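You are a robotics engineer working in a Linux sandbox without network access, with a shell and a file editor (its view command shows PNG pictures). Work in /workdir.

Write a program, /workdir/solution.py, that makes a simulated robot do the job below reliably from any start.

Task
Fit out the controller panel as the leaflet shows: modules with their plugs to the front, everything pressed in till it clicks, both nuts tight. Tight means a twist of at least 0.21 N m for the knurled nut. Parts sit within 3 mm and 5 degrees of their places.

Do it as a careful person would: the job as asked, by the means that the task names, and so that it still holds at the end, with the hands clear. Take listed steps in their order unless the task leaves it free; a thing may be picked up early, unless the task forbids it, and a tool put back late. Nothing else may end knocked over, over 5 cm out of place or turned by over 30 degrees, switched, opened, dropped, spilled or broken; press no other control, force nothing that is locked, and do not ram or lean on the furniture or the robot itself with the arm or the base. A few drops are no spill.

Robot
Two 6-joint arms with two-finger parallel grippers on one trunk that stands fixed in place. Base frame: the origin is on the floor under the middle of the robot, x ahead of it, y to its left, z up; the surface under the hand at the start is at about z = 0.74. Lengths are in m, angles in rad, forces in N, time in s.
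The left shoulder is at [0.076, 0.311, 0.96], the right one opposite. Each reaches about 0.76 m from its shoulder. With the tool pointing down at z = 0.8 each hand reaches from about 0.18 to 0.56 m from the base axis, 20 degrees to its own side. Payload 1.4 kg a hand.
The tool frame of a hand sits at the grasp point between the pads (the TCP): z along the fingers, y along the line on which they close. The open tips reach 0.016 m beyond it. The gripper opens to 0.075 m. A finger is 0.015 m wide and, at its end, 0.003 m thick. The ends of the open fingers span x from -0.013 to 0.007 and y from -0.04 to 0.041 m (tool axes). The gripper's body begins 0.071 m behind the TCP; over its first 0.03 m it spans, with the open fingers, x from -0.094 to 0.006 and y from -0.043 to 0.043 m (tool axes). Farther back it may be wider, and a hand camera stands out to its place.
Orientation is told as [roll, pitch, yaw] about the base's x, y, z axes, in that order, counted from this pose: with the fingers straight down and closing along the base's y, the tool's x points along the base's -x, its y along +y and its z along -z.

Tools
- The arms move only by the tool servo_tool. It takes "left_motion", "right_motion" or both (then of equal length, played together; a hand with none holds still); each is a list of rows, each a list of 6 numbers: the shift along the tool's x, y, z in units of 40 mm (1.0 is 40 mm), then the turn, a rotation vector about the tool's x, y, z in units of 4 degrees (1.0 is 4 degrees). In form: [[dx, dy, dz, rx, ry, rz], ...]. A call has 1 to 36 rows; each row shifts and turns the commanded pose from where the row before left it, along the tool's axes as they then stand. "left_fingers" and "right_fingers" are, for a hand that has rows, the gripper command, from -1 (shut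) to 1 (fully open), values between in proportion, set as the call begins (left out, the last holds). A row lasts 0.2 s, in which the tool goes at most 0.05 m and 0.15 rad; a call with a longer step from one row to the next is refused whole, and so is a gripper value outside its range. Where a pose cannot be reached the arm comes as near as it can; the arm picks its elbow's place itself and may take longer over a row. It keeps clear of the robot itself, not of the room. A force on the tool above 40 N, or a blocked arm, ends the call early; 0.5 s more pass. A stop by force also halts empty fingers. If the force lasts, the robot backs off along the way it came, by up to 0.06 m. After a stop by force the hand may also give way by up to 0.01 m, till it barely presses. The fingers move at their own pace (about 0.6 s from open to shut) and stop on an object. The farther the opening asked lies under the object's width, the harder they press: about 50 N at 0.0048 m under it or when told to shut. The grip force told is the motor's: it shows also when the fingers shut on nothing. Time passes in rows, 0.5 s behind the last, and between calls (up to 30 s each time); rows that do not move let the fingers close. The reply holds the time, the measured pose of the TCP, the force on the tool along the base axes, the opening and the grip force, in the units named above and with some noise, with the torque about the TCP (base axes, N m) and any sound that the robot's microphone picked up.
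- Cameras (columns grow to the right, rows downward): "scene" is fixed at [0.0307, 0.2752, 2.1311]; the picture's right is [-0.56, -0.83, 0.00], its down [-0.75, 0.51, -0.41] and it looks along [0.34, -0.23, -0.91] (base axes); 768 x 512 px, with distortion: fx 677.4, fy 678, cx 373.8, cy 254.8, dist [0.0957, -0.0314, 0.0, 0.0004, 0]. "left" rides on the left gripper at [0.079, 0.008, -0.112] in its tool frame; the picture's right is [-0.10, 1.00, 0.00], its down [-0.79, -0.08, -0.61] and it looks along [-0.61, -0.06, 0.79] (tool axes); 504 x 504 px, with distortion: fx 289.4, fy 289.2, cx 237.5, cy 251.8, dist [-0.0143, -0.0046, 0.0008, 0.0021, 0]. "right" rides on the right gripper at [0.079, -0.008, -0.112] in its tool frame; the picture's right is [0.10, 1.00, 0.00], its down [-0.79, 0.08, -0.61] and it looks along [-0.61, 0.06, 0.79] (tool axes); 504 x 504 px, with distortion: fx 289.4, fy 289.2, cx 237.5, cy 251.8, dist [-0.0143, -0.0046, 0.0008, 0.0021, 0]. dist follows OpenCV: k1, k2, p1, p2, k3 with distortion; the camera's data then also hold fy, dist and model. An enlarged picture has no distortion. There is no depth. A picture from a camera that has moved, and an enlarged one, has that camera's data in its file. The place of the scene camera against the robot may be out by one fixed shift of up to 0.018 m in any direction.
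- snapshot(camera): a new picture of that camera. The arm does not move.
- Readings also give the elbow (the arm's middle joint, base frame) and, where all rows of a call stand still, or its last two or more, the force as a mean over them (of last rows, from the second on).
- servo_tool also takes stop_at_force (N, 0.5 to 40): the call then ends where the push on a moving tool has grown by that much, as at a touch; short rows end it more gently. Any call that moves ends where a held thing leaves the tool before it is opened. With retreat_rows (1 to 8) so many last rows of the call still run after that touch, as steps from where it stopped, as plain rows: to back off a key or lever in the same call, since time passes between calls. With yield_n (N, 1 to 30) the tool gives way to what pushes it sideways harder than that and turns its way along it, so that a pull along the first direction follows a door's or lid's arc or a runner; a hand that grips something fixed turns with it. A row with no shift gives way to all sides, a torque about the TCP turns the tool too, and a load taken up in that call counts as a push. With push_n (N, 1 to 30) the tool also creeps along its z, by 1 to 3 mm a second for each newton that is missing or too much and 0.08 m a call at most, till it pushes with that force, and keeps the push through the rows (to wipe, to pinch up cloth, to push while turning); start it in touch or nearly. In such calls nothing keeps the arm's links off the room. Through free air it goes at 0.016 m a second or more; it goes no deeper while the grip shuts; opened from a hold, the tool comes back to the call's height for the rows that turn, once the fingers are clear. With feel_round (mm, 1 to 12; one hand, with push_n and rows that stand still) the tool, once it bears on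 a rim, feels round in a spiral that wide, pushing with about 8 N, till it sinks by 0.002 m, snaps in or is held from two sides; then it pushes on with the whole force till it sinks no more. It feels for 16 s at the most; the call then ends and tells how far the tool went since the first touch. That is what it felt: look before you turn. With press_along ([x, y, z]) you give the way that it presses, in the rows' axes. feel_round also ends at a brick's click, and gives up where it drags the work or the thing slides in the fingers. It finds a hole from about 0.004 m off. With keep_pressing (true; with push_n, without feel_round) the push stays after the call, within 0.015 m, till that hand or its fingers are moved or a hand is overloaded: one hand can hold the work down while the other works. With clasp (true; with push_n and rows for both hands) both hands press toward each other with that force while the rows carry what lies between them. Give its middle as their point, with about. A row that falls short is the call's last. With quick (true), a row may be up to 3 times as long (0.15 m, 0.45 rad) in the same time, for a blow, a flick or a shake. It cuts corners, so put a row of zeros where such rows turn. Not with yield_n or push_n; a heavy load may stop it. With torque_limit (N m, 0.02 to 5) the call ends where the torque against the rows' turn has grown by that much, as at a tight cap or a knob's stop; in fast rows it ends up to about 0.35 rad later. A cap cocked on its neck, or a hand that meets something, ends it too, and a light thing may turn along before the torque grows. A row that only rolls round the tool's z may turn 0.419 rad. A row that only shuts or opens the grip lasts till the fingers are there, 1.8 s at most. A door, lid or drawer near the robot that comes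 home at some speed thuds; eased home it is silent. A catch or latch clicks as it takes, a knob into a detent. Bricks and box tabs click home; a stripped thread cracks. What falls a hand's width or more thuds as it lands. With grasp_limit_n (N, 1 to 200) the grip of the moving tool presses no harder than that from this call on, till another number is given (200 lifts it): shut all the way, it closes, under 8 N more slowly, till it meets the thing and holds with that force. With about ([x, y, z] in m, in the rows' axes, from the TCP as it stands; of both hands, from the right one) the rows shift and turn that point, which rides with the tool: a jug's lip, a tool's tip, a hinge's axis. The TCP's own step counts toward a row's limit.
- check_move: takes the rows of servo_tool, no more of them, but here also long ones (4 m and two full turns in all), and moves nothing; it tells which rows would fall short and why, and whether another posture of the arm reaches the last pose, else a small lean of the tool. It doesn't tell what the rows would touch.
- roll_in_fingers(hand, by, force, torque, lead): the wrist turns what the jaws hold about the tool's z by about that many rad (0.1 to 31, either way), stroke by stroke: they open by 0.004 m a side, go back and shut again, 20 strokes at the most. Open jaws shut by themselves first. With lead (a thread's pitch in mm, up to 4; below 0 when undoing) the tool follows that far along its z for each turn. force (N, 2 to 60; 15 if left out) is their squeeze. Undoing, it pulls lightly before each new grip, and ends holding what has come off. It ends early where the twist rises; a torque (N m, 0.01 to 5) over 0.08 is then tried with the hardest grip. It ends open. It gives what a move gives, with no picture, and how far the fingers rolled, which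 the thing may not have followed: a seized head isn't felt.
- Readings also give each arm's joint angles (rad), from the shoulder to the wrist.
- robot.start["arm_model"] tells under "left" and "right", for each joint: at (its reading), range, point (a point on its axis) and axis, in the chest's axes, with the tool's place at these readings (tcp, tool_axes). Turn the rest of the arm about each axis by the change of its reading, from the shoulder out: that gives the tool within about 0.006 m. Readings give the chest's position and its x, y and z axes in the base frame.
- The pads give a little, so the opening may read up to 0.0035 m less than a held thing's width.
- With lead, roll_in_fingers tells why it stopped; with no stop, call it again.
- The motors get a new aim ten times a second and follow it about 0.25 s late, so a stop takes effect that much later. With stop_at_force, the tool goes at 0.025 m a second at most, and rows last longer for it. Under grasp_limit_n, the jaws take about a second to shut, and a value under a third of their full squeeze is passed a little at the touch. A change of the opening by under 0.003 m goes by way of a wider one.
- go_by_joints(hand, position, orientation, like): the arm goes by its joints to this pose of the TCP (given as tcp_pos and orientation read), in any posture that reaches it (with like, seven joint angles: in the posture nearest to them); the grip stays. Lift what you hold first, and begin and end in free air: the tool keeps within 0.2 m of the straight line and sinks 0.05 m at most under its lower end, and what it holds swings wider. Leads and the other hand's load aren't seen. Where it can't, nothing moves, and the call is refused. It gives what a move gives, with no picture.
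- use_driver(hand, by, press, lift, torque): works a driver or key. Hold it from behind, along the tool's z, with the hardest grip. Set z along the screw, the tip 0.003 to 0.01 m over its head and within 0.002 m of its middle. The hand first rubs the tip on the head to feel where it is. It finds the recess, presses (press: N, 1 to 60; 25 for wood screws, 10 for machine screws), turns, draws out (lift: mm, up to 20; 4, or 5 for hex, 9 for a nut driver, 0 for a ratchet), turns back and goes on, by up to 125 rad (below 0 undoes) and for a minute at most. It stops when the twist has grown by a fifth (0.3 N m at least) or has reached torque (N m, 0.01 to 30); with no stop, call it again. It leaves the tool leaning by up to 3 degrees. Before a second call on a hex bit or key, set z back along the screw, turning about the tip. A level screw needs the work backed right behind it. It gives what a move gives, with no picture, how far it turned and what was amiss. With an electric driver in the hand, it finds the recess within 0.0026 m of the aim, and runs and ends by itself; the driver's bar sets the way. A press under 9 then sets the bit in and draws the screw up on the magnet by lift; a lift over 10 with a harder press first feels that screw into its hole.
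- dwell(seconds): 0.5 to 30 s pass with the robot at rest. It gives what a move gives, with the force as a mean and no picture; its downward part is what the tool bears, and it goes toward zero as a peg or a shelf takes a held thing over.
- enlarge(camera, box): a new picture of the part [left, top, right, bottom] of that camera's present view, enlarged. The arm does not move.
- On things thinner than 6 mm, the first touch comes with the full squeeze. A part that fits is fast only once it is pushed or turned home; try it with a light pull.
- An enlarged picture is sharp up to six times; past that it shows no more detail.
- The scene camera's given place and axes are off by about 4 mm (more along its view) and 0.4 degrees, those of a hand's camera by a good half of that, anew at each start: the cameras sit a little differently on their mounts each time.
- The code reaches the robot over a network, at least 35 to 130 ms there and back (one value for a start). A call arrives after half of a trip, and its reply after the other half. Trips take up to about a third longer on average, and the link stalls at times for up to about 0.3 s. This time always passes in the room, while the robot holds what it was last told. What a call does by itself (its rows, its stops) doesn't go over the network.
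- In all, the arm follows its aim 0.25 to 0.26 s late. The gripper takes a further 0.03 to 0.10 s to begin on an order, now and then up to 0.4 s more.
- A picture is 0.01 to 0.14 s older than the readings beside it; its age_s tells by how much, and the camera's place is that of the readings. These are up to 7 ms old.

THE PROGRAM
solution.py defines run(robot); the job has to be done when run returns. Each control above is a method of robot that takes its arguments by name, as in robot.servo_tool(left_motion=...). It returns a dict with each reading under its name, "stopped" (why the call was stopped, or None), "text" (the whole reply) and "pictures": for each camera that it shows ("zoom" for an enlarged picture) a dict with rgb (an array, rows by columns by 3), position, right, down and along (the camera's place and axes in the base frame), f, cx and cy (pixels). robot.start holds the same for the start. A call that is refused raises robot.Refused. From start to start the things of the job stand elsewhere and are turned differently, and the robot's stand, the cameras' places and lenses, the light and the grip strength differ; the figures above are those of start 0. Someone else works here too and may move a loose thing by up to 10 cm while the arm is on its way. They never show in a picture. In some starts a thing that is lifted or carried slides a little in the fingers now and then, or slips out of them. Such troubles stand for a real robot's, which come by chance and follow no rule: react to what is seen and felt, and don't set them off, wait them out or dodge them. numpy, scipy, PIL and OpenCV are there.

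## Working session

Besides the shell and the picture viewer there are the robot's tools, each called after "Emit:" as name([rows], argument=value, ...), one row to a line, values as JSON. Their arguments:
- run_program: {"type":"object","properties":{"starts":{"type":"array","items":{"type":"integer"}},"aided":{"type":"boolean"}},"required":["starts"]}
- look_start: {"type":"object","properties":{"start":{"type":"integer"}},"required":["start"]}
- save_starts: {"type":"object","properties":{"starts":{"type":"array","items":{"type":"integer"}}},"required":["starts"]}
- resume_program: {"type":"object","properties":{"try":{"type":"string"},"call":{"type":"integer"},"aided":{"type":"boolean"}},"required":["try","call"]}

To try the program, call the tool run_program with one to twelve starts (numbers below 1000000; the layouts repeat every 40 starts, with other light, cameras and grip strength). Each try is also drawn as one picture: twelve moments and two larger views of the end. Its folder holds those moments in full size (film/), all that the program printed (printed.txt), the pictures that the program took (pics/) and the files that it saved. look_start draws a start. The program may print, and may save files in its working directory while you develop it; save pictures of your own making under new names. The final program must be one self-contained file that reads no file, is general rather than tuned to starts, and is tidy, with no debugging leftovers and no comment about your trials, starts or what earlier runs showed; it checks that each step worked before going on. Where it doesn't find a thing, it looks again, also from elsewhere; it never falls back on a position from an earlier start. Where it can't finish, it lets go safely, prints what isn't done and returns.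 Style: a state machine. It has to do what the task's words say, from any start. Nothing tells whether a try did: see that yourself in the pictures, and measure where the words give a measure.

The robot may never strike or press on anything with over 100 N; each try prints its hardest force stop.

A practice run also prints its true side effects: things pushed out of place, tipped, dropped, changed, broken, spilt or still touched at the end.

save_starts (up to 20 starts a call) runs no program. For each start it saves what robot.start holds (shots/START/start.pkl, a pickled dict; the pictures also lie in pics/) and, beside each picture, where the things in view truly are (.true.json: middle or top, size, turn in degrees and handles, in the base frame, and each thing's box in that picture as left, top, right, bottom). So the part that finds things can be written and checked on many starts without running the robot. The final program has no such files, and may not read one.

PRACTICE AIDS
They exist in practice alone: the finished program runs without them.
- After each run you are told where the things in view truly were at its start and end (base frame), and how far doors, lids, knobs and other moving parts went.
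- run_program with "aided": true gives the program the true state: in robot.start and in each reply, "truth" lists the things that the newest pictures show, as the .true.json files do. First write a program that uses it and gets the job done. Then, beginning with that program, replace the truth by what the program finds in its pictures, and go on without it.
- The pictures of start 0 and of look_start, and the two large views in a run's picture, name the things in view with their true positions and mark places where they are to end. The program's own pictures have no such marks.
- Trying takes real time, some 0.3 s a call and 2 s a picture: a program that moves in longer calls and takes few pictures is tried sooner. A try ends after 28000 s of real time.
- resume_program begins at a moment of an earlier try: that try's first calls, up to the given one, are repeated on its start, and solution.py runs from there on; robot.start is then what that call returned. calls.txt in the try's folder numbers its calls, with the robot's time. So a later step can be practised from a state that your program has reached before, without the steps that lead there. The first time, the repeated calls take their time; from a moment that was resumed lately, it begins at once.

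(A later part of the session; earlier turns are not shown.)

```bash
cd /workdir; cat src/e_hand.py
```

```text
# ---------------------------------------------------------------- the hands

CLEAR_Z = TABLE_Z + 0.125
SEEN, PLAIN = 0.55, 0.75
ASLANT = 15 * DEG


class Hand(Arm):
    """An arm with its gripper and its camera, among the things on the table."""

    def __init__(self, robot, side, things):
        super().__init__(robot, side)
        self.things = things
        self.way = 1 if side == "left" else -1
        self.lens = Picture(robot.start["pictures"][side])
        self.mount = inv(self.chain.pose(self.q)) @ self.lens.pose
        self.load = self.hold = None
        self.parked = False

    # ------------------------------------------------------------ seeing

    def picture(self, points=None, margin=22):
        """A picture from the hand's camera: the whole view, or enlarged around the points."""
        if points is None:
            return Picture(self.robot.snapshot(camera=self.side)["pictures"][self.side], self.pose @ self.mount)
        self.lens.pose = self.pose @ self.mount
        pixels = self.lens.project(points)
        low, high = pixels.min(0) - margin, pixels.max(0) + margin
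        side = np.clip((high - low).max(), 110, self.lens.size.min())
        corner = np.clip((low + high - side) / 2, 0, self.lens.size - side)
        reply = self.robot.enlarge(camera=self.side, box=[int(v) for v in np.r_[corner, corner + side]])
        return Picture(reply["pictures"]["zoom"], self.pose @ self.mount, np.sqrt(self.lens.size.min() / side))

    def close_up(self, part, *poses):
        return self.picture(np.vstack([apply(pose, part.shape.corners) for pose in poses]), 40)

    def calibrate(self):
        """Finds how the camera truly sits on the hand from its view of the fingers."""
        doubt = doubt_of(2.5, 0.25)
        for opening in (FULL_OPENING, 30):
            self.grip(opening)
            edges = finger_edges(self.opening * MM)
            picture = self.picture(apply(self.pose, edges.table[:, :3]), 10)
            picture.pose = self.mount
            fit = find_pose([picture], edges, np.eye(4), doubt, picture.eye, good=1)
            if fit.score > SEEN:
                self.mount, doubt = inv(fit.pose) @ self.mount, fit.doubt + doubt_of(0.2, 0.02)

    def in_front(self, thing, error):
        """What may hide a part of the thing from the camera, to which the table seems moved by an error."""
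        pose = self.pose
        others = [(gripper_shape(round(self.opening), False), pose, 0.6 * MM)]
        for other in self.things:
            if other is self.load and other is not thing:
                others.append((other.shape, pose @ self.hold, 0.8 * MM))
            elif other is not thing and other.pose is not None:
                others.append((other.shape, error @ other.pose, min(3 * MM, np.sqrt(other.doubt[0, 0])) - 0.2 * MM))
        return others

    def find(self, thing, picture, guess, doubt, point, error=np.eye(4)):
        picture.pose = self.pose @ self.mount
        return find_pose([picture], thing.shape, guess, doubt, point, self.in_front(thing, error))

    def sight(self, thing, picture, point=None):
        """Looks for a thing near its known pose and learns from it where the thing and the hand are."""
        point = thing.pose[:3, 3] if point is None else point
        doubt = self.doubt_at(point) + thing.doubt
        fit = self.find(thing, picture, thing.pose, doubt, point)
        if fit.score < SEEN and not thing.loose:
            fit = self.find(thing, picture, thing.pose, 6 * doubt, point)
        if fit.score < SEEN:
            return False
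        miss = gap_at(thing.pose, fit.pose, point)
        surprise = miss @ np.linalg.solve(doubt + fit.doubt, miss) / 25
        if surprise > 1 and thing.loose:
            thing.doubt = thing.doubt + np.outer(miss, miss)
        elif surprise > 1:
            self.doubt[:6, :6] += np.diag([2e-3, 3e-3, 3e-3, 9e-3, 6e-3, 6e-3]) ** 2 * min(surprise, 6)
        self.correct(thing, fit, point)
        return True

    def other_way_up(self, part, picture, pose):
        """A pose with the part another way up or round, if one fits the picture plainly better than this one."""
        picture.pose = self.pose @ self.mount
        middle = apply(pose, part.shape.solids[0][2].mean(0))
        fits = [fit_pose([picture], part.shape, pose @ flip, doubt_of(6, 3), self.in_front(part, np.eye(4)),
                         (14, 8, 4, 3), pivot=middle) for flip in lookalikes(part.kind)]
        merits = [fit.count * (fit.score - SEEN) for fit in fits]
        best = fits[np.argmax(merits)]
        return best.pose if max(merits) > merits[0] + 12 and best.score > PLAIN else None

    def sight_closely(self, part):
        """Sights a part in a close picture, and makes sure which way up and which way round it lies."""
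        picture = self.close_up(part, part.pose)
        seen = self.sight(part, picture)
        other = self.other_way_up(part, picture, part.pose)
        if other is not None:
            part.lies(other, doubt_of(2, 2))
        return seen or other is not None

    def sight_load(self, picture, slide, twist, error=np.eye(4), least=SEEN, rises=(0,)):
        """Finds how the load lies in the fingers, where it may have slid by so many mm and degrees.
        Where the opening is no wider than the load, its sides lie flat on the pads."""
        body = self.load.shape.solids[0][2]
        axis = self.hold[:3, np.abs(self.hold[1, :3]).argmax()]
        squaring = turn_between(axis * np.sign(axis[1]), np.eye(3)[1])
        flat = nudged(self.hold, np.r_[0, 0, 0, squaring], np.zeros(3))
        sides = apply(flat, body)[:, 1]
        pose = self.pose
        if self.opening < np.ptp(sides) / MM + 0.3 and (np.linalg.norm(squaring) < ASLANT or self.load.kind is not BAR):
            hold = frame((0, -sides.mean(), 0)) @ flat
            doubt = doubt_of((slide, 0.6, slide), (0.7, twist, 0.7), pose[:3, :3])
        else:
            hold, doubt = self.hold, doubt_of((slide, 1.5, slide), 2 * twist, pose[:3, :3])
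        fit = max((self.find(self.load, picture, raised(pose @ hold, rise * MM), doubt, pose[:3, 3], error)
                   for rise in rises), key=lambda fit: fit.score)
        if fit.score > least:
            self.hold = inv(pose) @ fit.pose
        return fit.score > least

    def search_load(self, picture, slide):
        """Finds the load in the fingers, also where it has slid far. The bar may have rolled, too."""
        if self.load.kind is not BAR:
            return self.sight_load(picture, slide, slide) or self.sight_load(picture, 8, 15)
        if self.sight_load(picture, slide, slide, least=PLAIN):
            return True
        rolled = self.other_way_up(self.load, picture, self.pose @ self.hold)
        if rolled is not None:
            self.hold = inv(self.pose) @ rolled
        return rolled is not None or self.sight_load(picture, 8, 15, rises=(-5, 0, 5, 10))

    @property
    def holds_firmly(self):
        """Whether the load lies squarely and deep enough in the fingers."""
        lowest = apply(inv(self.hold), PAD * MM)[:, 2].min()
        return self.load.kind is not BAR or abs(self.hold[1, 2]) < ASLANT and lowest < (BAR.height - 4.5) * MM

    def load_in_place(self):
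        """Where the load is against the panel, from one close picture; None if the picture doesn't show it."""
        part, panel = self.load, self.load.panel
        picture = self.close_up(part, self.pose @ self.hold, part.goal)
        fit = self.find(panel, picture, panel.pose, doubt_of(2, 0.6), part.goal[:3, 3])
        if fit.score < 0.75 * SEEN:
            return None
        error = fit.pose @ inv(panel.pose)
        if not self.sight_load(picture, 1, 1, error):
            self.sight_load(picture, 5, 8, error, 0.72)
        return inv(error) @ self.pose @ self.hold

    # ------------------------------------------------------------ moving

    def send(self, aims, opening=None, still=0, **options):
        self.parked = False
        super().send(aims, opening, still, **options)
        if self.load and ("left the tool" in self.stop or self.opening < 4):
            self.load = None
            raise Trouble("the part slipped out of the fingers")
        if self.stop:
            raise (Blocked if "blocked" in self.stop else Trouble)(self.stop)

    def grip(self, opening, **options):
        self.send(self.aim, opening, still=1, **options)

    def lift(self, height, speed=0.4):
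        self.glide([raised(self.pose, height * MM)], speed)

    def aloft(self, pose):
        """The pose, raised as far as needed for the gripper and its load to pass over all parts,
        and leaning farther where the arm would be too stretched up there."""
        points = gripper_shape(round(self.opening)).corners
        if self.load:
            points = np.vstack([points, apply(self.hold, self.load.shape.corners)])
        inward = unit(np.cross(UP, self.chain.points[0] - pose[:3, 3]))
        for lean in range(0, 31, 3):
            high = nudged(pose, np.r_[0, 0, 0, inward * lean * DEG])
            high = raised(high, max(0.0, CLEAR_Z - apply(high, points)[:, 2].min()))
            if self.postures(high)[2] > self.chain.straight + 0.35:
                break
        return high

    def travel(self, goal, opening=None, still=2):
        """Goes up and across, and then more slowly down to the goal."""
        self.adrift |= self.rows > 400 and not self.load
        first, last = self.aloft(self.pose), self.aloft(goal)
        ends = self.solve(np.array([first, last]))
        across = [self.aloft(self.pose_at(q, self.sense)) for q in np.linspace(*ends, 7)[1:-1]]
        if last[2, 3] - goal[2, 3] < 15 * MM:
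            self.glide([first] + across + [last, goal], opening=opening, still=still)
        else:
            self.glide([first] + across + [last], opening=opening)
            self.glide([goal], 0.6, still=still)

    def park(self):
        if not self.parked:
            self.travel(frame((0.2, 0.42 * self.way, 0.9)) @ leaning(0.9 * self.way, -10 * DEG), still=0)
            self.parked = True

    def look_at(self, point):
        """Goes to where the camera looks down on a point of the table; gives its picture."""
        outward = point[:2] - self.chain.points[0, :2]
        poses = np.array([frame((*(point[:2] - back * unit(outward)), height))
                          @ leaning(np.arctan2(outward[1], outward[0]), np.arctan2(back + 0.05, 0.33) - 25 * DEG)
                          for back, height in ((0.04, 0.92), (0.12, 0.92), (0.2, 0.91), (0.28, 0.9), (0.36, 0.89))])
        self.travel(poses[np.argmax(np.minimum(self.slack(poses), 0.15))], FULL_OPENING, still=3)
        return self.picture()

    def relax(self):
        """Takes the push off, so that nothing jumps when the fingers open."""
        rest = self.q + self.lag[:, 0]
        self.send([(self.aim + rest) / 2, rest])

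    def release(self, margin, step=(0, 0, 0)):
        """Opens the fingers by so many mm, while the tool gives way by a step."""
        self.load = None
        posture = self.q + np.linalg.solve(self.chain.jacobian(self.q, self.pose[:3, 3]), np.r_[step, 0, 0, 0])
        self.send(self.aims_for([posture]) if np.any(step) else self.aim, self.opening + margin, still=1)


class Descent:
    """A short way straight down onto a pose of the tool. It is run again and again in the same manner,
    so that the joints' friction errs alike each time and the miss that was seen can be taken out."""

    SPOTS = np.mgrid[-16:17, -16:17].transpose(1, 2, 0) * 0.25 * MM

    def __init__(self, hand, goal, point):
        self.hand, self.point = hand, point
        self.path = hand.solve(np.array([raised(goal, height * MM) for height in (14, 10, 6, 2, -2)]))
        self.jacobian = hand.chain.jacobian(self.path[-1], point)
        travel = self.path[-1] - self.path[0]
        leftward = self.jacobian[:2].T @ [np.sin(self.path[-1, 0]), np.cos(self.path[-1, 0])]
        way = np.sign(np.where(np.abs(travel) > 6e-3, travel, leftward + travel))
        rest, width = hand.lag.T
        self.lead = self.friction = rest + width * way
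        self.swing = way * (2 * width + np.where(np.abs(travel) > 6e-3, 0, 8e-3))
        self.runs = 0
        # For each spot near the goal, the odds that the hole is truly there; and the spot to try next.
        self.odds = np.exp(-(self.SPOTS ** 2 / (1.3 * MM, 0.9 * MM) / (2.6 * MM, 1.8 * MM)).sum(-1))
        self.spot = np.zeros(2)

    def pushing(self, force, torque=(0, 0, 0), step=(0, 0, 0)):
        """The aim at which the tool, moved on by a step, pushes with this force."""
        return (self.path[-1] + self.lead + np.linalg.solve(self.jacobian, np.r_[step, 0, 0, 0])
                + self.hand.bend(self.path[-1], force, self.point, torque))

    def run(self, force=3.0):
        hand, top = self.hand, self.path[0] + self.lead
        rising = [hand.q + hand.lag[:, 0], (hand.q + self.path[0]) / 2 + self.lead - 0.7 * self.swing]
        hand.send(rising[self.runs == 0:] + [top - self.swing, top - self.swing, top - self.swing / 3]
                  + list(self.path + self.lead) + [self.pushing(-share * force * UP) for share in (0.5, 1)])
        self.runs += 1

    def take_out(self, miss):
        """Notes that the part didn't go in at this miss, and aims the next run at the likeliest spot."""
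        self.odds *= 1 - 0.9 * np.exp(-(np.linalg.norm(self.SPOTS - miss[:2], axis=-1) / MM) ** 4)
        self.spot = self.SPOTS.reshape(-1, 2)[ndimage.gaussian_filter(self.odds, 2.5).argmax()]
        error = np.r_[miss[:2] - self.spot, 0, miss[3:]] * (0.9 if self.runs < 2 else 0.7)
        offset = self.jacobian @ (self.lead - self.friction) - error
        limit = np.repeat([14 * MM, 9 * DEG], 3)
        self.lead = self.friction + np.linalg.solve(self.jacobian, np.clip(offset, -limit, limit))

    def press(self, force, step, steer=(0, 0), wiggle=0.0, twist=0.0):
        """Pushes down with a force that swells and ebbs again, while the tool moves on by a step.
        It steers and wiggles sideways by so many newtons, and twists to and fro by so many newton metres."""
        swell = np.r_[0, 0.25, 0.5, 0.75, 0.95, [1, 0.92] * (4 if wiggle else 1), 1]
        aims = []
        for i, (grown, share) in enumerate(zip(swell, np.linspace(0, 1, len(swell)))):
            sway = wiggle * (share < 1) * np.array([np.sin(1.25 * i), 0.7 * np.sin(0.75 * i)])
            aims.append(self.pushing((*(np.multiply(steer, 1 - share) + sway), -4 - (force - 4) * grown),
                                     UP * twist * np.sin(0.9 * i) * (share < 1), np.multiply(step, min(1, i / 3))))
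        aims += [self.pushing(-ebb * UP, step=step) for ebb in np.linspace(force, 3, 4)[1:]]
        with contextlib.suppress(Blocked):
            self.hand.send(aims)


class Strokes:
    """Turns a nut by swinging the leaning gripper clockwise about its stud, over the widest free arc."""

    OPENING = 48
    FIRM = 0.55

    def __init__(self, hands, nut, terrain):
        self.axis = nut.goal[:3, 3]
        arcs = []
        for hand, lean in itertools.product(hands, range(15, 46, 5)):
            tool = leaning(0, lean * DEG)
            x, _, z = apply(tool, PAD).T
            grip = shift(-x[np.abs(z - z.min() - 7) < 5].mean(), 0, 3.5 - z.min()) @ tool
            poses = np.array([nut.goal @ yawed(heading * DEG) @ grip for heading in np.arange(120, -121, -7.5)])
            free = np.isfinite(strain(hand, poses, self.OPENING, terrain)) & (hand.slack(raised(poses, 9 * MM)) > 0.14)
            runs = ndimage.label(free)[0]
            arc = poses[free & (runs == np.bincount(runs[free], minlength=1).argmax())]
            spare = max(0, len(arc) - 21) // 2
            arcs.append((len(arc) - 2 * spare - lean / 4, hand, arc[spare:len(arc) - spare]))
        _, self.hand, self.arc = max(arcs, key=lambda entry: entry[0])
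        self.lead = np.zeros(6)

    def start(self, height):
        return raised(self.arc[0], height * MM)

    def line_up(self, height):
        """Brings the open fingers to the start of the arc, unless they are there."""
        if np.linalg.norm(gap(self.hand.pose, self.start(height))[:3]) > 4.5 * MM:
            self.hand.glide([self.start(height)], 0.2)

    def turn(self, height):
        """One stroke on the nut at so many mm over its seat, with a grip that slips once the nut is down."""
        hand = self.hand
        postures = hand.solve(raised(self.arc[1:], height * MM))
        aims = hand.aims_for(postures) + [hand.bend(q, -1.5 * UP, self.axis) for q in postures]
        hand.send([hand.aim, *aims], 0, grasp_limit_n=12)

    def go_back(self, height):
        """Opens the fingers and swings them back to the start of the arc."""
        hand = self.hand
        done = 1 + int(np.argmin([np.linalg.norm(gap(pose, hand.pose)[3:]) for pose in self.arc]))
        back = [*raised(self.arc[:done][::-1], (height + 3) * MM), self.start(height + 1.5), self.start(height)]
        postures = hand.solve(np.array(back))
        aims = hand.aims_for(postures) + np.linspace(0, 1, len(back))[:, None] * self.lead
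        hand.send([hand.aim, *aims], self.OPENING, grasp_limit_n=200)
        self.lead = np.clip(self.lead + 0.6 * np.clip(postures[-1] - hand.q, -0.01, 0.01), -0.02, 0.02)

    def tighten(self):
        """Twists the nut ever harder with the full grip; gives the twist that it has stood twice running."""
        hand = self.hand
        hand.send(hand.aim, 0, still=3)
        first, asked, twists = hand.pose, 0.6, [0.0, 0.0]
        while min(twists[-2:]) < self.FIRM and len(twists) < 30 and gap(first, hand.pose)[5] > -45 * DEG:
            if hand.opening < 22:
                return 0.0
            rest, width = hand.lag.T
            rates = np.linalg.solve(hand.chain.jacobian(hand.q, self.axis), np.r_[0, 0, 0, -UP])
            bend = hand.bend(hand.q, (0, 0, 0), self.axis, -asked * UP)
            before = hand.pose
            hand.send([hand.q + rest + width * np.clip(rates / 0.15, -1, 1) + bend] * 2)
            lever = hand.pose[:3, 3] - self.axis
            twists.append((hand.reading("wrist_torque") + np.cross(lever, hand.reading("wrist_force")))[2])
            if_stalled = twists[-1] - 15 * gap(before, hand.pose)[5]
            asked = min(asked + min(0.75 - twists[-1], 1.2 - if_stalled, 0.2), 1.5)
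        hand.relax()
        return min(twists[-2:])
```

```bash
cd /workdir; cat src/b_vis.py; sed -n 385,400p src/h_job.py
```

```text
# ---------------------------------------------------------------- shapes

class Shape:
    """A rigid thing made of convex solids and of outlines on their faces (given in mm)."""

    def __init__(self):
        self.solids = []
        self.paints = []
        self.edges = []

    def prism(self, outline, z0, z1, colour, radius=0.0, smooth=False, creases=True, flanks=None):
        """An upright prism over a counter-clockwise outline; without a colour it only hides and blocks."""
        flanks = flanks or colour
        outline = np.asarray(outline, float)
        low = np.c_[outline, np.full(len(outline), z0)] * MM
        high = np.c_[outline, np.full(len(outline), z1)] * MM
        along = np.roll(low, -1, 0) - low
        sides = unit(np.c_[along[:, 1], -along[:, 0], along[:, 2]])
        normals = np.vstack([sides, UP, -UP])
        offsets = np.r_[(sides * low).sum(1), z1 * MM, -z0 * MM]
        self.solids.append((normals, offsets, np.vstack([low, high])))
        self.paints.append(colour)
        if colour is not None:
            for i in range(len(outline)):
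                j = (i + 1) % len(outline)
                self.edge(high[i], high[j], sides[i], UP, colour, radius, creases)
                self.edge(low[i], low[j], sides[i], -UP, flanks, radius, creases)
                self.edge(low[j], high[j], sides[i], sides[j], flanks,
                          0 if smooth else radius, creases and not smooth)
        return self

    def box(self, x, y, z, colour, **look):
        return self.prism(rectangle(x, y), z[0], z[1], colour, **look)

    def hull(self, points):
        points = np.asarray(points, float) * MM
        planes = np.unique(ConvexHull(points).equations.round(7), axis=0)
        self.solids.append((planes[:, :3], -planes[:, 3], points))
        self.paints.append(None)
        return self

    def opening(self, outline, z, colour, face=UP):
        """The rim of a hole in a level face of the given colour."""
        rim = np.c_[outline, np.full(len(outline), z)] * MM
        for a, b in zip(rim, np.roll(rim, -1, 0)):
            self.edge(b, a, face, face, colour, 0, True)
        return self

    def joined(self, other, pose):
        """This shape with another fixed to it."""
        both, R = Shape(), pose[:3, :3]
        both.solids = self.solids + [(normals @ R.T, offsets + normals @ R.T @ pose[:3, 3], apply(pose, corners))
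                                     for normals, offsets, corners in other.solids]
        both.paints = self.paints + other.paints
        both.edges = self.edges + [np.r_[apply(pose, row[:3]), apply(pose, row[3:6]), R @ row[6:9], R @ row[9:12],
                                         row[12:]] for row in other.edges]
        return both

    def edge(self, a, b, face, other_face, colour, radius, crease):
        self.edges.append(np.r_[a, b, face, other_face, colour, radius * MM, crease])

    def table(self):
        return np.array(self.edges, float)

    def corners(self):
        return np.vstack([solid[2] for solid in self.solids])

    def skin(self):
        """Points all over the solids, closer together on the small ones."""
        skin = []
        for _, _, corners in self.solids:
            spacing = np.clip(np.linalg.norm(np.ptp(corners, axis=0)) / 14, 3 * MM, 9 * MM)
            shares = np.array([(i, j, 16 - i - j) for i in range(17) for j in range(17 - i)]) / 16
            points = (shares @ corners[ConvexHull(corners).simplices]).reshape(-1, 3)
            cells = (points / (spacing * np.array([1, 0.5, 1]))).round()
            skin += [corners, points[np.unique(cells, axis=0, return_index=True)[1]]]
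        return np.vstack(skin)

    def hides(self, eye, points, slack=0.0):
        """Which of the points lie behind or inside a solid, seen from the eye (own axes)."""
        rays = points - eye
        hidden = np.zeros(len(points), bool)
        for normals, offsets, _ in self.solids:
            room = offsets + slack - normals @ eye
            rate = rays @ normals.T
            reach = room / np.where(np.abs(rate) < 1e-12, 1e-12, rate)
            enter = np.where(rate < 0, reach, 0).max(1)
            leave = np.where(rate >= 0, reach, 1).min(1)
            hidden |= (enter < leave) & (enter < 1)
        return hidden

    def top_under(self, point):
        """The height of the highest upright solid under or over a point (own axes), or 0."""
        return max([0.0] + [corners[:, 2].max() for normals, offsets, corners in self.solids
                            if (normals[:-2] @ point < offsets[:-2]).all()])


def rectangle(x, y):
    return np.array([[x[0], y[0]], [x[1], y[0]], [x[1], y[1]], [x[0], y[1]]], float)


def polygon(x, y, radius, sides=20, phase=0.0):
    angle = phase + np.arange(sides) * 2 * np.pi / sides
    return np.c_[x + radius * np.cos(angle), y + radius * np.sin(angle)]


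def around(middle, half):
    return middle - half, middle + half


# ---------------------------------------------------------------- pictures

class Picture:
    """A camera picture with its lens and its pose; a coarser grain widens the search for edges in it."""

    def __init__(self, shot, pose=None, grain=1.0):
        self.rgb = np.asarray(shot["rgb"], np.float32)
        self.grain = grain
        axes = np.array([shot["right"], shot["down"], shot["along"]], float).T
        self.pose = frame(shot["position"], Rotation.from_matrix(axes).as_matrix()) if pose is None else pose
        self.focal = np.array([shot["f"], shot.get("fy", shot["f"])], float)
        self.centre = np.array([shot["cx"], shot["cy"]], float)
        self.dist = np.array(shot.get("dist", np.zeros(5)), float)
        self.size = np.array(self.rgb.shape[1::-1])

    @property
    def eye(self):
        return self.pose[:3, 3]

    def project(self, points):
        """Pixels of the points; those behind the camera land far outside."""
        local = (np.asarray(points) - self.eye) @ self.pose[:3, :3]
        xy = local[..., :2] / np.maximum(local[..., 2:], 1e-3)
        x, y = xy[..., 0], xy[..., 1]
        r2 = np.minimum(x * x + y * y, 1.8)
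        k1, k2, p1, p2, k3 = self.dist
        gain = 1 + r2 * (k1 + r2 * (k2 + r2 * k3))
        x0, y0 = np.clip(x, -1.3, 1.3), np.clip(y, -1.3, 1.3)
        bent = np.stack([x * gain + 2 * p1 * x0 * y0 + p2 * (r2 + 2 * x0 * x0),
                         y * gain + 2 * p2 * x0 * y0 + p1 * (r2 + 2 * y0 * y0)], -1)
        return np.where(local[..., 2:] > 0.01, bent * self.focal + self.centre, -1e4)

    def rays(self, pixels):
        matrix = np.array([[self.focal[0], 0, self.centre[0]], [0, self.focal[1], self.centre[1]], [0, 0, 1]])
        xy = cv2.undistortPoints(np.asarray(pixels, float).reshape(-1, 1, 2), matrix, self.dist)[:, 0]
        return unit(np.c_[xy, np.ones(len(xy))] @ self.pose[:3, :3].T)

    def inside(self, pixels, margin=3):
        return ((pixels > margin) & (pixels < self.size - 1 - margin)).all(-1)

    def sample(self, pixels, image=None):
        flat = np.asarray(pixels, np.float32).reshape(-1, 2)
        count = len(flat)
        flat = np.vstack([flat, np.zeros((-count % 1024 or (count == 0) * 1024, 2), np.float32)])
        image = self.rgb if image is None else image
        out = cv2.remap(image, flat.reshape(-1, 1024, 2), None, cv2.INTER_LINEAR, borderMode=cv2.BORDER_REPLICATE)
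        return out.reshape((-1,) + image.shape[2:])[:count].reshape(np.shape(pixels)[:-1] + image.shape[2:])


def likeness(seen, colour):
    """How well (0 to 1) a seen colour fits a paint under unknown shading.
    A mirror may show any colour, and brass may glare white."""
    colour = np.asarray(colour, np.float32)
    shade = np.clip((seen * colour).sum(-1) / ((colour * colour).sum(-1) + 1), 0.3, 1.45)
    miss = np.linalg.norm(seen - shade[..., None] * colour, axis=-1)
    fit = np.where(colour.any(-1), 1 / (1 + (miss / (14 + 0.17 * np.linalg.norm(seen, axis=-1))) ** 4), 0.7)
    return np.maximum(fit, ramp(seen[..., :2].min(-1), 180, 225) * (colour == PAINT["brass"]).all(-1))


class Outline:
    """Points along those edges of a shape that a picture should show. Upright faces of tin mirror the mat."""

    def __init__(self, picture, shape, pose, others=(), spacing=7.0, limit=700):
        self.picture = picture
        table = shape.table
        eye = apply(inv(pose), picture.eye)
        sight = unit(eye - (table[:, :3] + table[:, 3:6]) / 2)
        facing = np.c_[(table[:, 6:9] * sight).sum(1), (table[:, 9:12] * sight).sum(1)]
        rim = (facing.max(1) > 0) & (facing.min(1) <= 0)
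        crease = (facing.min(1) > 0.08) & (table[:, 16] > 0)
        ends = picture.project(apply(pose, table[:, :6].reshape(-1, 2, 3)))
        length = np.minimum(np.linalg.norm(ends[:, 1] - ends[:, 0], axis=1), 1500)
        counts = np.where(rim | crease, np.maximum(np.round(length / spacing - 0.3), length > 2.5), 0).astype(int)
        edge = np.repeat(np.arange(len(table)), counts)
        share = (np.arange(len(edge)) - np.repeat(np.cumsum(counts) - counts, counts) + 0.7) / (counts[edge] + 0.4)
        points = self.points_on(table, edge, share, rim[edge], eye)
        keep = np.flatnonzero(picture.inside(picture.project(apply(pose, points)), 4))
        keep = keep[np.linspace(0, len(keep) - 1, min(len(keep), 2 * limit)).astype(int)]
        near = points[keep] + unit(eye - points[keep]) * (0.4 * MM + 3 * table[edge[keep], 15:16])
        shown = ~shape.hides(eye, near, -0.05 * MM)
        for other, other_pose, slack in others:
            back = inv(other_pose)
            shown &= ~other.hides(apply(back, picture.eye), apply(back @ pose, near), slack)
        keep = keep[shown]
        keep = keep[np.linspace(0, len(keep) - 1, min(len(keep), limit)).astype(int)]
        self.edge, self.share, self.rim, self.points = edge[keep], share[keep], rim[edge[keep]], points[keep]
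        row = table[self.edge]
        upright = np.maximum(row[:, 6:9] @ pose[2, :3], row[:, 9:12] @ pose[2, :3]) < 0.6
        self.colour = row[:, 12:15] * ~(upright & (row[:, 12:15] == PAINT["tin"]).all(1))[:, None]
        self.trust = np.where((self.rim | (row[:, 15] == 0)) & self.colour.any(1), 1.0, 0.4)
        self.span = np.minimum(length[self.edge] / np.maximum(counts[self.edge], 1), spacing)
        along = unit(row[:, 3:6] - row[:, :3])
        self.pixels = picture.project(apply(pose, self.points))
        self.along = unit(picture.project(apply(pose, self.points + along * 1e-4)) - self.pixels)
        self.normal = self.along[:, ::-1] * [1, -1]
        outward = np.where(self.rim[:, None], row[:, 6:9] + row[:, 9:12], np.cross(along, row[:, 6:9]))
        side = ((picture.project(apply(pose, self.points + outward * 1e-4)) - self.pixels) * self.normal).sum(1)
        self.normal *= np.where(side < 0, -1, 1)[:, None]

    @staticmethod
    def points_on(table, edge, share, rim, eye):
        row = table[edge]
        points = row[:, :3] + (row[:, 3:6] - row[:, :3]) * share[:, None]
        corner = row[:, 6:9] + row[:, 9:12]
        grazed = unit(np.cross(row[:, 3:6] - row[:, :3], points - eye))
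        grazed *= np.sign((grazed * corner).sum(1))[:, None]
        return points + row[:, 15:16] * (np.where(rim[:, None], grazed, unit(corner)) - corner)

    def __len__(self):
        return len(self.points)

    def measure(self, reach, blur):
        """Finds up to three colour steps across the outline at each point."""
        steps = np.arange(-reach - 5, reach + 6)
        slide = np.linspace(-0.4, 0.4, 5)[None, :, None] * self.span[:, None, None] * self.along[:, None, :]
        grid = (self.pixels[:, None, :] + slide)[:, None] + steps[None, :, None, None] * self.normal[:, None, None, :]
        profile = self.picture.sample(grid).mean(2)
        slope = np.linalg.norm(ndimage.gaussian_filter1d(profile, blur, axis=1, order=1), axis=2)
        level = ndimage.gaussian_filter1d(np.linalg.norm(profile, axis=2), 2.5, axis=1)
        contrast = slope / (level + 90)
        strength = contrast ** 2 / (contrast ** 2 + 0.012 ** 2) * (0.55 + np.minimum(contrast / 0.2, 0.45))
        strength *= np.roll(likeness(profile, self.colour[:, None, :]), 3, axis=1)
        peak = (slope >= np.roll(slope, 1, 1)) & (slope > np.roll(slope, -1, 1)) & (np.abs(steps) <= reach)
        strength *= peak & self.picture.inside(grid[:, :, 2], 1)
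        best = np.argsort(-strength, axis=1)[:, :3].clip(1, len(steps) - 2)
        before, at, after = (np.take_along_axis(slope, best + k, 1) for k in (-1, 0, 1))
        fine = np.clip(0.5 * (before - after) / np.minimum(before - 2 * at + after, -1e-6), -0.5, 0.5)
        self.offsets = steps[best] + fine
        self.strength = np.take_along_axis(strength, best, 1)

    def match(self, pose, width):
        """Each point's miss (px) to its likeliest colour step, and that step's weight."""
        moved = ((self.picture.project(apply(pose, self.points)) - self.pixels) * self.normal).sum(1)
        miss = self.offsets - moved[:, None]
        weight = self.strength / (1 + (miss / width) ** 2) ** 2
        best = weight.argmax(1)[:, None]
        return np.take_along_axis(miss, best, 1)[:, 0], np.take_along_axis(weight, best, 1)[:, 0]

    def slopes(self, pose, pivot):
        """How each point moves across the outline (px) as the pose is nudged."""
        points = apply(pose, self.points)
        here = self.picture.project(points)
        by_shift = np.stack([((self.picture.project(points + d) - here) * self.normal).sum(1)
                             for d in np.eye(3) * 1e-5], 1) / 1e-5
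        return np.c_[by_shift, np.cross(points - pivot, by_shift)]


class Fit:
    """A pose found in pictures: with the share of its outline that was met, and its uncertainty."""

    def __init__(self, pose, score=0.0, count=0, doubt=None):
        self.pose, self.score, self.count, self.doubt = pose, score, count, doubt


def doubt_of(shifts, turns, axes=None):
    """The covariance of a pose that is good to so many mm and degrees along the given axes."""
    sigma = np.r_[np.broadcast_to(shifts, 3) * MM, np.broadcast_to(turns, 3) * DEG]
    both = np.kron(np.eye(2), np.eye(3) if axes is None else axes)
    return both @ np.diag(sigma ** 2) @ both.T


def fit_pose(pictures, shape, start, doubt, others=(), reaches=(10, 5, 3), guess=None, pivot=None):
    """Draws a shape's edges onto the colour steps of the pictures, held near a guess with this doubt."""
    prior = np.linalg.inv(doubt)
    guess = start if guess is None else guess
    anchor = np.zeros(3) if pivot is None else apply(inv(guess), pivot)
    pose = start
    for reach in reaches:
        outlines = [o for o in (Outline(p, shape, pose, others) for p in pictures) if len(o)]
        if sum(map(len, outlines)) < 12:
            return Fit(pose)
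        for outline in outlines:
            outline.measure(round(reach * outline.picture.grain), 1.0 if reach < 8 else 1.3)
        for width in np.geomspace(0.8 * reach, max(1.0, 0.2 * reach), 6):
            centre = apply(pose, anchor)
            away = np.r_[apply(guess, anchor) - centre, gap(pose, guess)[3:]]
            normal, pull = prior.copy(), prior @ away
            for outline in outlines:
                miss, weight = outline.match(pose, width * outline.picture.grain)
                slopes = outline.slopes(pose, centre)
                weighted = slopes.T * (weight * outline.trust / (1.0 + 0.5 * width ** 2) / outline.picture.grain)
                normal += weighted @ slopes
                pull += weighted @ miss
            pose = nudged(pose, np.linalg.solve(normal, pull), centre)
    met = np.concatenate([np.minimum(o.match(pose, 1.8 * o.picture.grain)[1] / 0.45, 1) * o.trust for o in outlines])
    score = met.sum() / sum(o.trust.sum() for o in outlines)
    return Fit(pose, score, len(met), np.linalg.inv(normal))


def sweep(picture, shape, guesses, doubt, pivot, others=(), keep=3):
    """Slides the guesses across the picture as far as the doubt allows; gives the poses that match best."""
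    tried = []
    for guess in guesses:
        outline = Outline(picture, shape, guess, others, limit=200)
        if len(outline) < 12:
            continue
        root = np.linalg.cholesky(doubt)
        points = apply(guess, outline.points)
        moves = np.array([picture.project(apply(nudged(np.eye(4), 0.1 * step, pivot), points)) - outline.pixels
                          for step in root.T]) / 0.1
        drift = moves.mean(1)
        _, sizes, ways = np.linalg.svd((moves - drift[:, None]).reshape(6, -1).T, full_matrices=False)
        radius = np.clip(3 * np.linalg.norm(drift, 2), 5, 70)
        count = min(3, int(sizes[0] / np.sqrt(len(points)) / max(1.5, radius / 15)))
        for share in np.linspace(-2, 2, 2 * count + 1) if count else [0]:
            step = root @ (share * (ways[0] - np.linalg.pinv(drift.T) @ drift.T @ ways[0]))
            tried.append((nudged(guess, step, pivot), root @ np.linalg.pinv(drift.T), radius))
    if not tried:
        return []
    radius = max(entry[2] for entry in tried)
    scale = max(1.0, radius / 22)
    smooth = cv2.GaussianBlur(picture.rgb, (0, 0), 1.1 * scale)
    level = np.linalg.norm(smooth, axis=2)[..., None] + 90
    dx, dy = (cv2.Sobel(smooth, cv2.CV_32F, *d, scale=scale / 8) / level for d in ((1, 0), (0, 1)))
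    tensor = np.dstack([(dx * dx).sum(2), (dx * dy).sum(2), (dy * dy).sum(2)])
    ticks = np.arange(-radius, radius + 0.1, 1.5 * scale)
    slides = np.stack(np.meshgrid(ticks, ticks), -1)
    paints, found = {}, []
    for pose, follow, _ in tried:
        outline = Outline(picture, shape, pose, others, limit=200)
        if len(outline) < 12:
            continue
        spots = outline.pixels + slides[:, :, None, :]
        nx, ny = outline.normal.T
        t = picture.sample(spots, tensor)
        across = t[..., 0] * nx * nx + 2 * t[..., 1] * nx * ny + t[..., 2] * ny * ny
        vote = np.maximum(3 * across - 2 * (t[..., 0] + t[..., 2]), 0)
        vote = np.sqrt(vote / (vote + 0.035 ** 2)) * picture.inside(spots, 0)
        for colour in np.unique(outline.colour, axis=0):
            if tuple(colour) not in paints:
                paints[tuple(colour)] = likeness(smooth, colour).astype(np.float32)
            own = (outline.colour == colour).all(1)
            inner = spots[:, :, own] - outline.normal[own] * (1.5 + 1.5 * scale)
            vote[:, :, own] *= picture.sample(inner, paints[tuple(colour)])
        score = (vote * outline.trust).sum(2) / (outline.trust.sum() + 8)
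        for row, column in np.argwhere((score == ndimage.maximum_filter(score, 7)) & (score > 0.6 * score.max())):
            found.append((score[row, column], nudged(pose, follow @ slides[row, column], pivot)))
    return [pose for _, pose in sorted(found, key=lambda entry: -entry[0])[:keep]]


def find_pose(pictures, shape, guess, doubt, pivot, others=(), good=0.8):
    """Fits a shape at the guess and, unless that is plainly right, wherever else the doubt lets it be."""
    def merit(fit):
        miss = gap_at(guess, fit.pose, pivot)
        return fit.score - 0.01 * np.clip(miss @ np.linalg.solve(doubt, miss) - 8, 0, 25)

    fits = [fit_pose(pictures, shape, guess, doubt, others, pivot=pivot)]
    if fits[0].score < good:
        fits += [fit_pose(pictures, shape, start, doubt, others, (12, 7, 4, 3), guess, pivot)
                 for start in sweep(pictures[0], shape, [guess], doubt, pivot, others)]
    return max(fits, key=merit)
        seen = hand.search_load(picture, 2)
        if not (hand.sight(self.panel, picture, point) and seen):
            return self.back_off
        if np.linalg.norm(gap(hold, hand.hold)[3:]) > 6 * DEG:
            return self.carry
        hand.glide([self.over_seat(15) @ inv(hand.hold)], 0.3)
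        picture = hand.close_up(part, hand.pose @ hand.hold, part.goal)
        hand.sight(self.panel, picture, point)
        hand.sight_load(picture, 1, 1)
        self.descent = Descent(hand, self.over_seat(0) @ inv(hand.hold), point)
        return self.land

    def sunk(self, miss):
        """How many mm the part is in at such a miss; for the bar, at its higher end."""
        return -miss[2] / MM - BAR_HOLE * abs(miss[3]) * (self.part.kind is BAR)
```

```bash
cd /workdir; cat src/a_geo.py; cat devtail.py; cat plan.py; cat build.py; cat ed.py
```

```text
import collections
import contextlib
import dataclasses
import functools
import itertools

import cv2
import numpy as np
from scipy import ndimage
from scipy.spatial import ConvexHull
from scipy.spatial.transform import Rotation

MM = 1e-3
DEG = np.pi / 180
TABLE_Z = 0.74
UP = np.array([0.0, 0.0, 1.0])
TOOL_DOWN = np.diag([-1.0, 1.0, -1.0])
HANDS = ("left", "right")


# ---------------------------------------------------------------- poses

def unit(v):
    v = np.asarray(v, float)
    return v / np.maximum(np.linalg.norm(v, axis=-1, keepdims=True), 1e-12)


def turn(rotvec):
    return cv2.Rodrigues(np.asarray(rotvec, float))[0]


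def turn_of(R):
    return Rotation.from_matrix(R).as_rotvec()


def turned_about(axis, angle, v):
    angle = np.asarray(angle)[..., None]
    along = (v @ axis)[..., None] * axis
    return along + (v - along) * np.cos(angle) + np.cross(axis, v) * np.sin(angle)


def angle_about(axis, u, v):
    """The turn about the axis that takes u toward v."""
    return np.arctan2(np.cross(u, v) @ axis, (u * v).sum(-1) - (u @ axis) * (v @ axis))


def turn_between(u, v):
    axis = unit(np.cross(u, v))
    return axis * angle_about(axis, u, v)


def frame(p=(0, 0, 0), R=None):
    T = np.eye(4)
    T[:3, 3] = p
    if R is not None:
        T[:3, :3] = R
    return T


def shift(x=0.0, y=0.0, z=0.0):
    """A shift given in millimetres."""
    return frame(np.array([x, y, z]) * MM)


def yawed(angle):
    return frame(R=turn(UP * angle))


def leaning(yaw, lean):
    """Tool turn with the closing line level and the tips leaning away from the camera."""
    return frame(R=turn(UP * yaw) @ turn([0, -lean, 0]) @ TOOL_DOWN)


def inv(T):
    return frame(-T[:3, :3].T @ T[:3, 3], T[:3, :3].T)


def apply(T, points):
    return np.asarray(points) @ T[:3, :3].T + T[:3, 3]


def nudged(T, step, pivot=None):
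    """T shifted by step[:3] and turned by step[3:] about the pivot (outer axes)."""
    pivot = T[:3, 3] if pivot is None else pivot
    R = turn(step[3:])
    return frame(pivot + step[:3] + R @ (T[:3, 3] - pivot), R @ T[:3, :3])


def gap(T, goal):
    """The step that nudges T onto the goal."""
    return np.r_[goal[:3, 3] - T[:3, 3], turn_of(goal[:3, :3] @ T[:3, :3].T)]


def gap_at(T, goal, pivot):
    """The step that nudges T onto the goal about a pivot."""
    return np.r_[apply(goal @ inv(T), pivot) - pivot, gap(T, goal)[3:]]


def between(T, goal, share):
    return nudged(T, gap(T, goal) * share)


def raised(T, height):
    return frame(UP * height) @ T


def yaw_of(T):
    return np.arctan2(T[1, 0] - T[0, 1], T[0, 0] + T[1, 1])


def tilt_of(T):
    return np.arccos(np.clip(T[2, 2], -1, 1))


def upward_axis(T):
    axis = np.abs(T[2, :3]).argmax()
    return tuple(np.eye(3)[axis] * np.sign(T[2, axis]))


def wrapped(angle, period=2 * np.pi):
    return (angle + period / 2) % period - period / 2


def ramp(x, low, high):
    return np.clip((x - low) / (high - low), 0, 1)


# ======== development instrumentation (not part of the final program)
import pickle as _pickle, time as _time, traceback as _tb
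_LOG = open('log.txt', 'w'); _REC = []; _N = [0]; _T = [0.0]; _LOOKS = []
np.set_printoptions(precision=1, suppress=True, linewidth=220)
def log(*a):
    print(f'[{_N[0]} {_T[0]:.0f}s]', *a, file=_LOG, flush=True)
def md(v): return np.r_[v[:3] * 1e3, v[3:] / DEG]
def pr(T): return np.r_[T[:3, 3] * 1e3, turn_of(T[:3, :3]) / DEG]
_STD = ('t:', 'left_', 'right_', 'chest ', 'left joints', 'right joints')
class Spy:
    def __init__(s, robot): s._r = robot; s.start = robot.start; s.Refused = robot.Refused
    def __getattr__(s, name):
        def call(**k):
            r = getattr(s._r, name)(**k); _N[0] += 1; _T[0] = r.get('t', _T[0])
            for shot in r.get('pictures', {}).values(): shot['call'] = _N[0]
            _REC.append((name, k, {a: b if a != 'pictures' else {c: {e: f for e, f in d.items() if e != 'rgb'} for c, d in b.items()} for a, b in r.items()}))
            extra = [l for l in r['text'].split('\n') if l and not l.startswith(_STD + ('stops so far',))]
            if (extra and name not in ('snapshot', 'enlarge')) or r['stopped']: log('   >>', name, r['stopped'], ' | '.join(extra)[:400])
            return r
        return call
_pinit = Picture.__init__
def _pi(self, shot, *a, **k):
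    _pinit(self, shot, *a, **k); self.call = shot.get('call', 0)
Picture.__init__ = _pi
_find = find_pose
def find_pose(pictures, shape, guess, doubt, pivot, others=(), **k):
    t = _time.process_time(); f = _find(pictures, shape, guess, doubt, pivot, others, **k)
    name = next((th.name for th in _THINGS if th.shape is shape), '?')
    own = apply(inv(guess), pivot)
    log(f'   fit#{len(_LOOKS)} {name} {f.score:.2f}/{f.count} d', md(np.r_[apply(f.pose, own) - pivot, gap(guess, f.pose)[3:]]), 'prior', md(np.sqrt(np.diag(doubt))), 'post', md(np.sqrt(np.diag(f.doubt))) if f.doubt is not None else None, f'{_time.process_time() - t:.1f}s')
    _LOOKS.append(dict(name=name, pics=[(p.call, p.pose.copy(), p.grain) for p in pictures], shape=(shape.solids, shape.edges), guess=guess, doubt=doubt, pivot=pivot, pose=f.pose, score=f.score, post=f.doubt, others=[(o.solids, T, s) for o, T, s in others]))
    return f
_correct = Arm.correct; _FIX = []
def _co(self, thing, fit, point):
    _FIX.append(dict(side=self.side, name=thing.name, q=self.q.copy(), sense=self.sense.copy(), seen=inv(self.pose) @ fit.pose, pose=thing.pose.copy(), post=fit.doubt, point=point, call=_N[0], aim=self.aim.copy()))
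    return _correct(self, thing, fit, point)
Arm.correct = _co
_THINGS = []
_hinit = Hand.__init__
def _hi(self, robot, side, things):
    global _THINGS
    _THINGS = things; _hinit(self, robot, side, things)
Hand.__init__ = _hi
def _desc(m, part):
    if m is None: return 'NONE'
    G = m.target @ m.held; lean = np.degrees(np.arccos(-G[2, 2])); hd = lambda T: np.degrees(np.arctan2(-T[0, 1], T[1, 1]))
    tip = apply(m.held, FINGER_TIP * MM) / MM
    return (f"{m.hand.side} lean {lean:.0f} " + (f"from {hd(part.pose @ m.entry):.0f} " if part.pose is not None else '') + f"to {hd(G):.0f} tip {tip.round(0)} skew {np.degrees(np.linalg.norm(gap(m.entry, m.held)[3:])):.0f} "
            + (f'seat dz {(m.target[2, 3] - part.goal[2, 3]) / MM:.0f}' if np.linalg.norm(m.target[:2, 3] - part.goal[:2, 3]) < .01 else f'stand {pr(m.target)}') + f' cost {m.cost:.1f}')
def _wrap(name):
    inner = getattr(Job, name)
    def state(self):
        log(f'== {name}', self.part.name if self.part else ''); _STATE[:] = self, name
        t = _time.process_time(); nxt = inner(self); h = self.hand
        if name in ('survey', 'find', 'tour', 'look_around'):
            log('   ', ' | '.join(f'{th.name} {None if th.pose is None else pr(th.pose).round(0)}' for th in self.things if name == 'survey' or th is self.part or th.pose is None))
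        if name in ('plan', 'carry'): log('   ', self.part.name, _desc(self.move, self.part))
        if nxt == self.drag: log('    tug', self.tug.hand.side, 'tool', pr(self.tug.tool), 'hooked', self.tug.hooked, 'spot', self.tug.spot * 1e3, 'way', self.tug.way * 1e3, 'cost', round(self.tug.cost, 1), 'bar', pr(self.part.pose))
        if name in ('fitted', 'calibrate'): log('    errors', *[(a.side[0], (a.offsets(a.q, 0.) * 1e3).round(), (a.errors[18:] * 1e3).round()) for a in self.hands])
        if name == 'drag' and self.part.pose is not None: log('    bar now', pr(self.part.pose))
        if name == 'land' and self.miss is not None: log('    miss', md(self.miss), 'F', h.reading('wrist_force'))
        if name == 'push': log('    read', md(self.part.off_seat(h.pose @ h.hold)))
        if name == 'push' and h.heard('snap'): h.load_in_place()
        if name == 'regrip' and h.load: log('    regripped', round(h.opening, 1), 'depth', round(64 - apply(inv(h.hold), PAD * MM)[:, 2].min() * 1e3, 1), 'miss', md(self.miss))
        if name == 'pick' and h.load: log('    opening', round(h.opening, 1), 'hold vs plan', pr(self.move.held @ h.hold))
        if name in ('screw', 'reach_nut') and self.heights: log('    height', round(self.heights[-1], 2), 'start err', md(gap(self.strokes.start(self.heights[-1]), h.pose)))
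        if name == 'check' and self.part.pose is not None: log('    off seat', md(self.part.off_seat(self.part.pose)))
        if _time.process_time() - t > 4: log(f'    cpu {_time.process_time() - t:.0f}s')
        if _T[0] > _LIMIT[0]: raise SystemExit
        return nxt
    state.__name__ = name; setattr(Job, name, state)
_finish = Job.finish
def _skip(self):
    if not self.waiting or self.panel.pose is None or not _SKIP: return _finish(self)
    log('!!!! GIVING UP on', self.waiting[0].name); print('gave up on', self.waiting[0].name)
    self.tries.clear(); h = self.hand
    if h is not None:
        with contextlib.suppress(Trouble):
            if h.load: self.set_down()
        with contextlib.suppress(Trouble):
            h.load = None; h.send(h.q + h.lag[:, 0], min(h.opening + 12, 75), grasp_limit_n=200); h.glide([h.aloft(raised(h.pose, .03))], .5)
    p = self.waiting.pop(0)
    self.waiting[:] = [o for o in self.waiting if not (p.kind is MODULE and o.kind is PLUG and o.colour == p.colour)]
    return self.choose
_skip.__name__ = 'finish'; Job.finish = _skip
for _n, _f in list(vars(Job).items()):
    if callable(_f) and getattr(_f, '__code__', None) is not None and _f.__code__.co_argcount == 1 and _n not in ('run', 'scene_view', 'measure_nut', 'way_home') and not _n.startswith('_'): _wrap(_n)
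_search = search
def search(view, thing, known):
    f = _search(view, thing, known); log(f'   search {thing.name} {f.score:.2f}'); return f
_lip = Hand.load_in_place
def _li(self):
    p = _lip(self); log('    in place', None if p is None else md(self.load.off_seat(p))); return p
Hand.load_in_place = _li
_tight = Strokes.tighten
def _ti(self):
    h = self.hand; n = len(_REC); ok = _tight(self); s = h.side
    log('    tighten', round(ok, 2), 'head', [round(np.degrees(r[s + '_orientation'][2]), 1) for _, _, r in _REC[n:]], 'open', [round(r[s + '_opening'] * 1e3, 1) for _, _, r in _REC[n:]], 'Tz', [r[s + '_wrist_torque'][2] for _, _, r in _REC[n:]]); return ok
Strokes.tighten = _ti
_dp = Descent.press
def _pp(self, force, step, steer=(0, 0), wiggle=0.0, twist=0.0):
    h = self.hand; a = h.pose; _dp(self, force, step, steer, wiggle, twist)
    W = np.linalg.solve(h.chain.jacobian(h.q, self.point).T, (h.aim - h.q - self.lead) * STIFFNESS)
    log(f'    pressed {h.side[0]} lean {np.degrees(np.arccos(-a[2, 2])):.0f} asked {force:.1f} step', np.asarray(step) * 1e3, 'got', W[:3], 'moved', md(gap(a, h.pose)))
Descent.press = _pp
_sh = Job.still_home
def _shm(self, part):
    ok = _sh(self, part); log('    still home', part.name, ok, None if part.pose is None else md(part.off_seat(part.pose))); return ok
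Job.still_home = _shm
_sc = Hand.sight_closely
def _scl(self, part):
    a = part.pose; ok = _sc(self, part)
    if np.linalg.norm(gap(a, part.pose)[3:]) > .5: log('    ATTITUDE changed', md(gap(a, part.pose)))
    return ok
Hand.sight_closely = _scl
_tr = Trouble.__init__
def _tro(self, *a): _tr(self, *a); log('    TROUBLE', *a)
Trouble.__init__ = _tro
_LIMIT = [1500]; _SKIP = True
def _start_number(robot):
    p = np.array(robot.start['pictures']['scene']['position'])
    return next((n for n, q in _STARTS.items() if np.linalg.norm(p - q) < 1e-3), None)
_survey = Job.calibrate
def _sv(self):
    nxt = _survey(self); n = _start_number(self.robot); keep = _PLAN.get(n)
    if keep is not None and len(self.waiting) == 20: self.waiting[:] = [self.waiting[i] for i in keep]
    return nxt
_sv.__name__ = 'calibrate'; Job.calibrate = _sv
_run = run
def run(robot):
    try: _run(Spy(robot))
    except SystemExit: print('dev time limit')
    except Exception: log(_tb.format_exc()); print(_tb.format_exc()[-600:])
    finally: _pickle.dump(dict(start={a: b for a, b in robot.start.items() if a != 'pictures'}, rec=_REC, looks=_LOOKS, fix=_FIX), open('rec.pkl', 'wb'))
# ---- deliberate drops (practice only)
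_DROPPED = set(); _STATE = [None, None]
_hsend = Hand.send
def _ds(self, aims, opening=None, still=0, **k):
    job, state = _STATE; aims = np.array(aims).reshape(-1, 6)
    if self.load and job is not None and _DROPS and _start_number(job.robot) in _DROPS and id(self.load) not in _DROPPED and len(aims) > 3:
        rng = np.random.default_rng(_start_number(job.robot) * 100 + job.parts.index(self.load) + _SEED)
        where = 'pick' if rng.random() < .45 else 'later'
        if state == 'pick' and where == 'pick' or state in ('hover', 'set_down'):
            _DROPPED.add(id(self.load)); n = max(1, int(len(aims) * (rng.uniform(.4, 1) if state == 'pick' else rng.uniform(.15, .6))))
            Arm.send(self, aims[:n]); log('    DROP', self.load.name, state, pr(self.pose @ self.hold))
            Arm.send(self, aims[n - 1], self.opening + 3.5, still=1)
            return _hsend(self, aims[n - 1], 0, still=3)
    return _hsend(self, aims, opening, still, **k)
Hand.send = _ds
_A = [0, 1, 2, 5, 6, 7]; _R = list(range(10, 17)); _B = [17, 18, 19]
_PLAN = {2: _A, 3: _A, 6: _A, 10: _A, 15: _R, 17: _R, 18: _R, 19: _R, 0: _B, 5: _B, 9: _B, 13: _B}
_DROPS = set(_PLAN); _SEED = 0
import sys,glob
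src=''.join(open(f).read() for f in sorted(glob.glob('/workdir/src/[a-y]_*.py')))
for extra in sys.argv[1:]: src+='\n\n'+open(extra).read()
compile(src,'solution.py','exec');open('/workdir/solution.py','w').write(src);print(len(src.split('\n')),'lines')
def rep(path, *pairs):
    s=open('/workdir/'+path).read()
    for a,b in zip(pairs[::2],pairs[1::2]):
        assert s.count(a)==1,(path,s.count(a),a[:70]); s=s.replace(a,b)
    open('/workdir/'+path,'w').write(s)
def cut(path,a,b,new):
    s=open('/workdir/'+path).read(); assert s.count(a)==1,(s.count(a),a); i=s.index(a); j=len(s) if b is None else s.index(b,i+1)
    open('/workdir/'+path,'w').write(s[:i]+new+s[j:])
```

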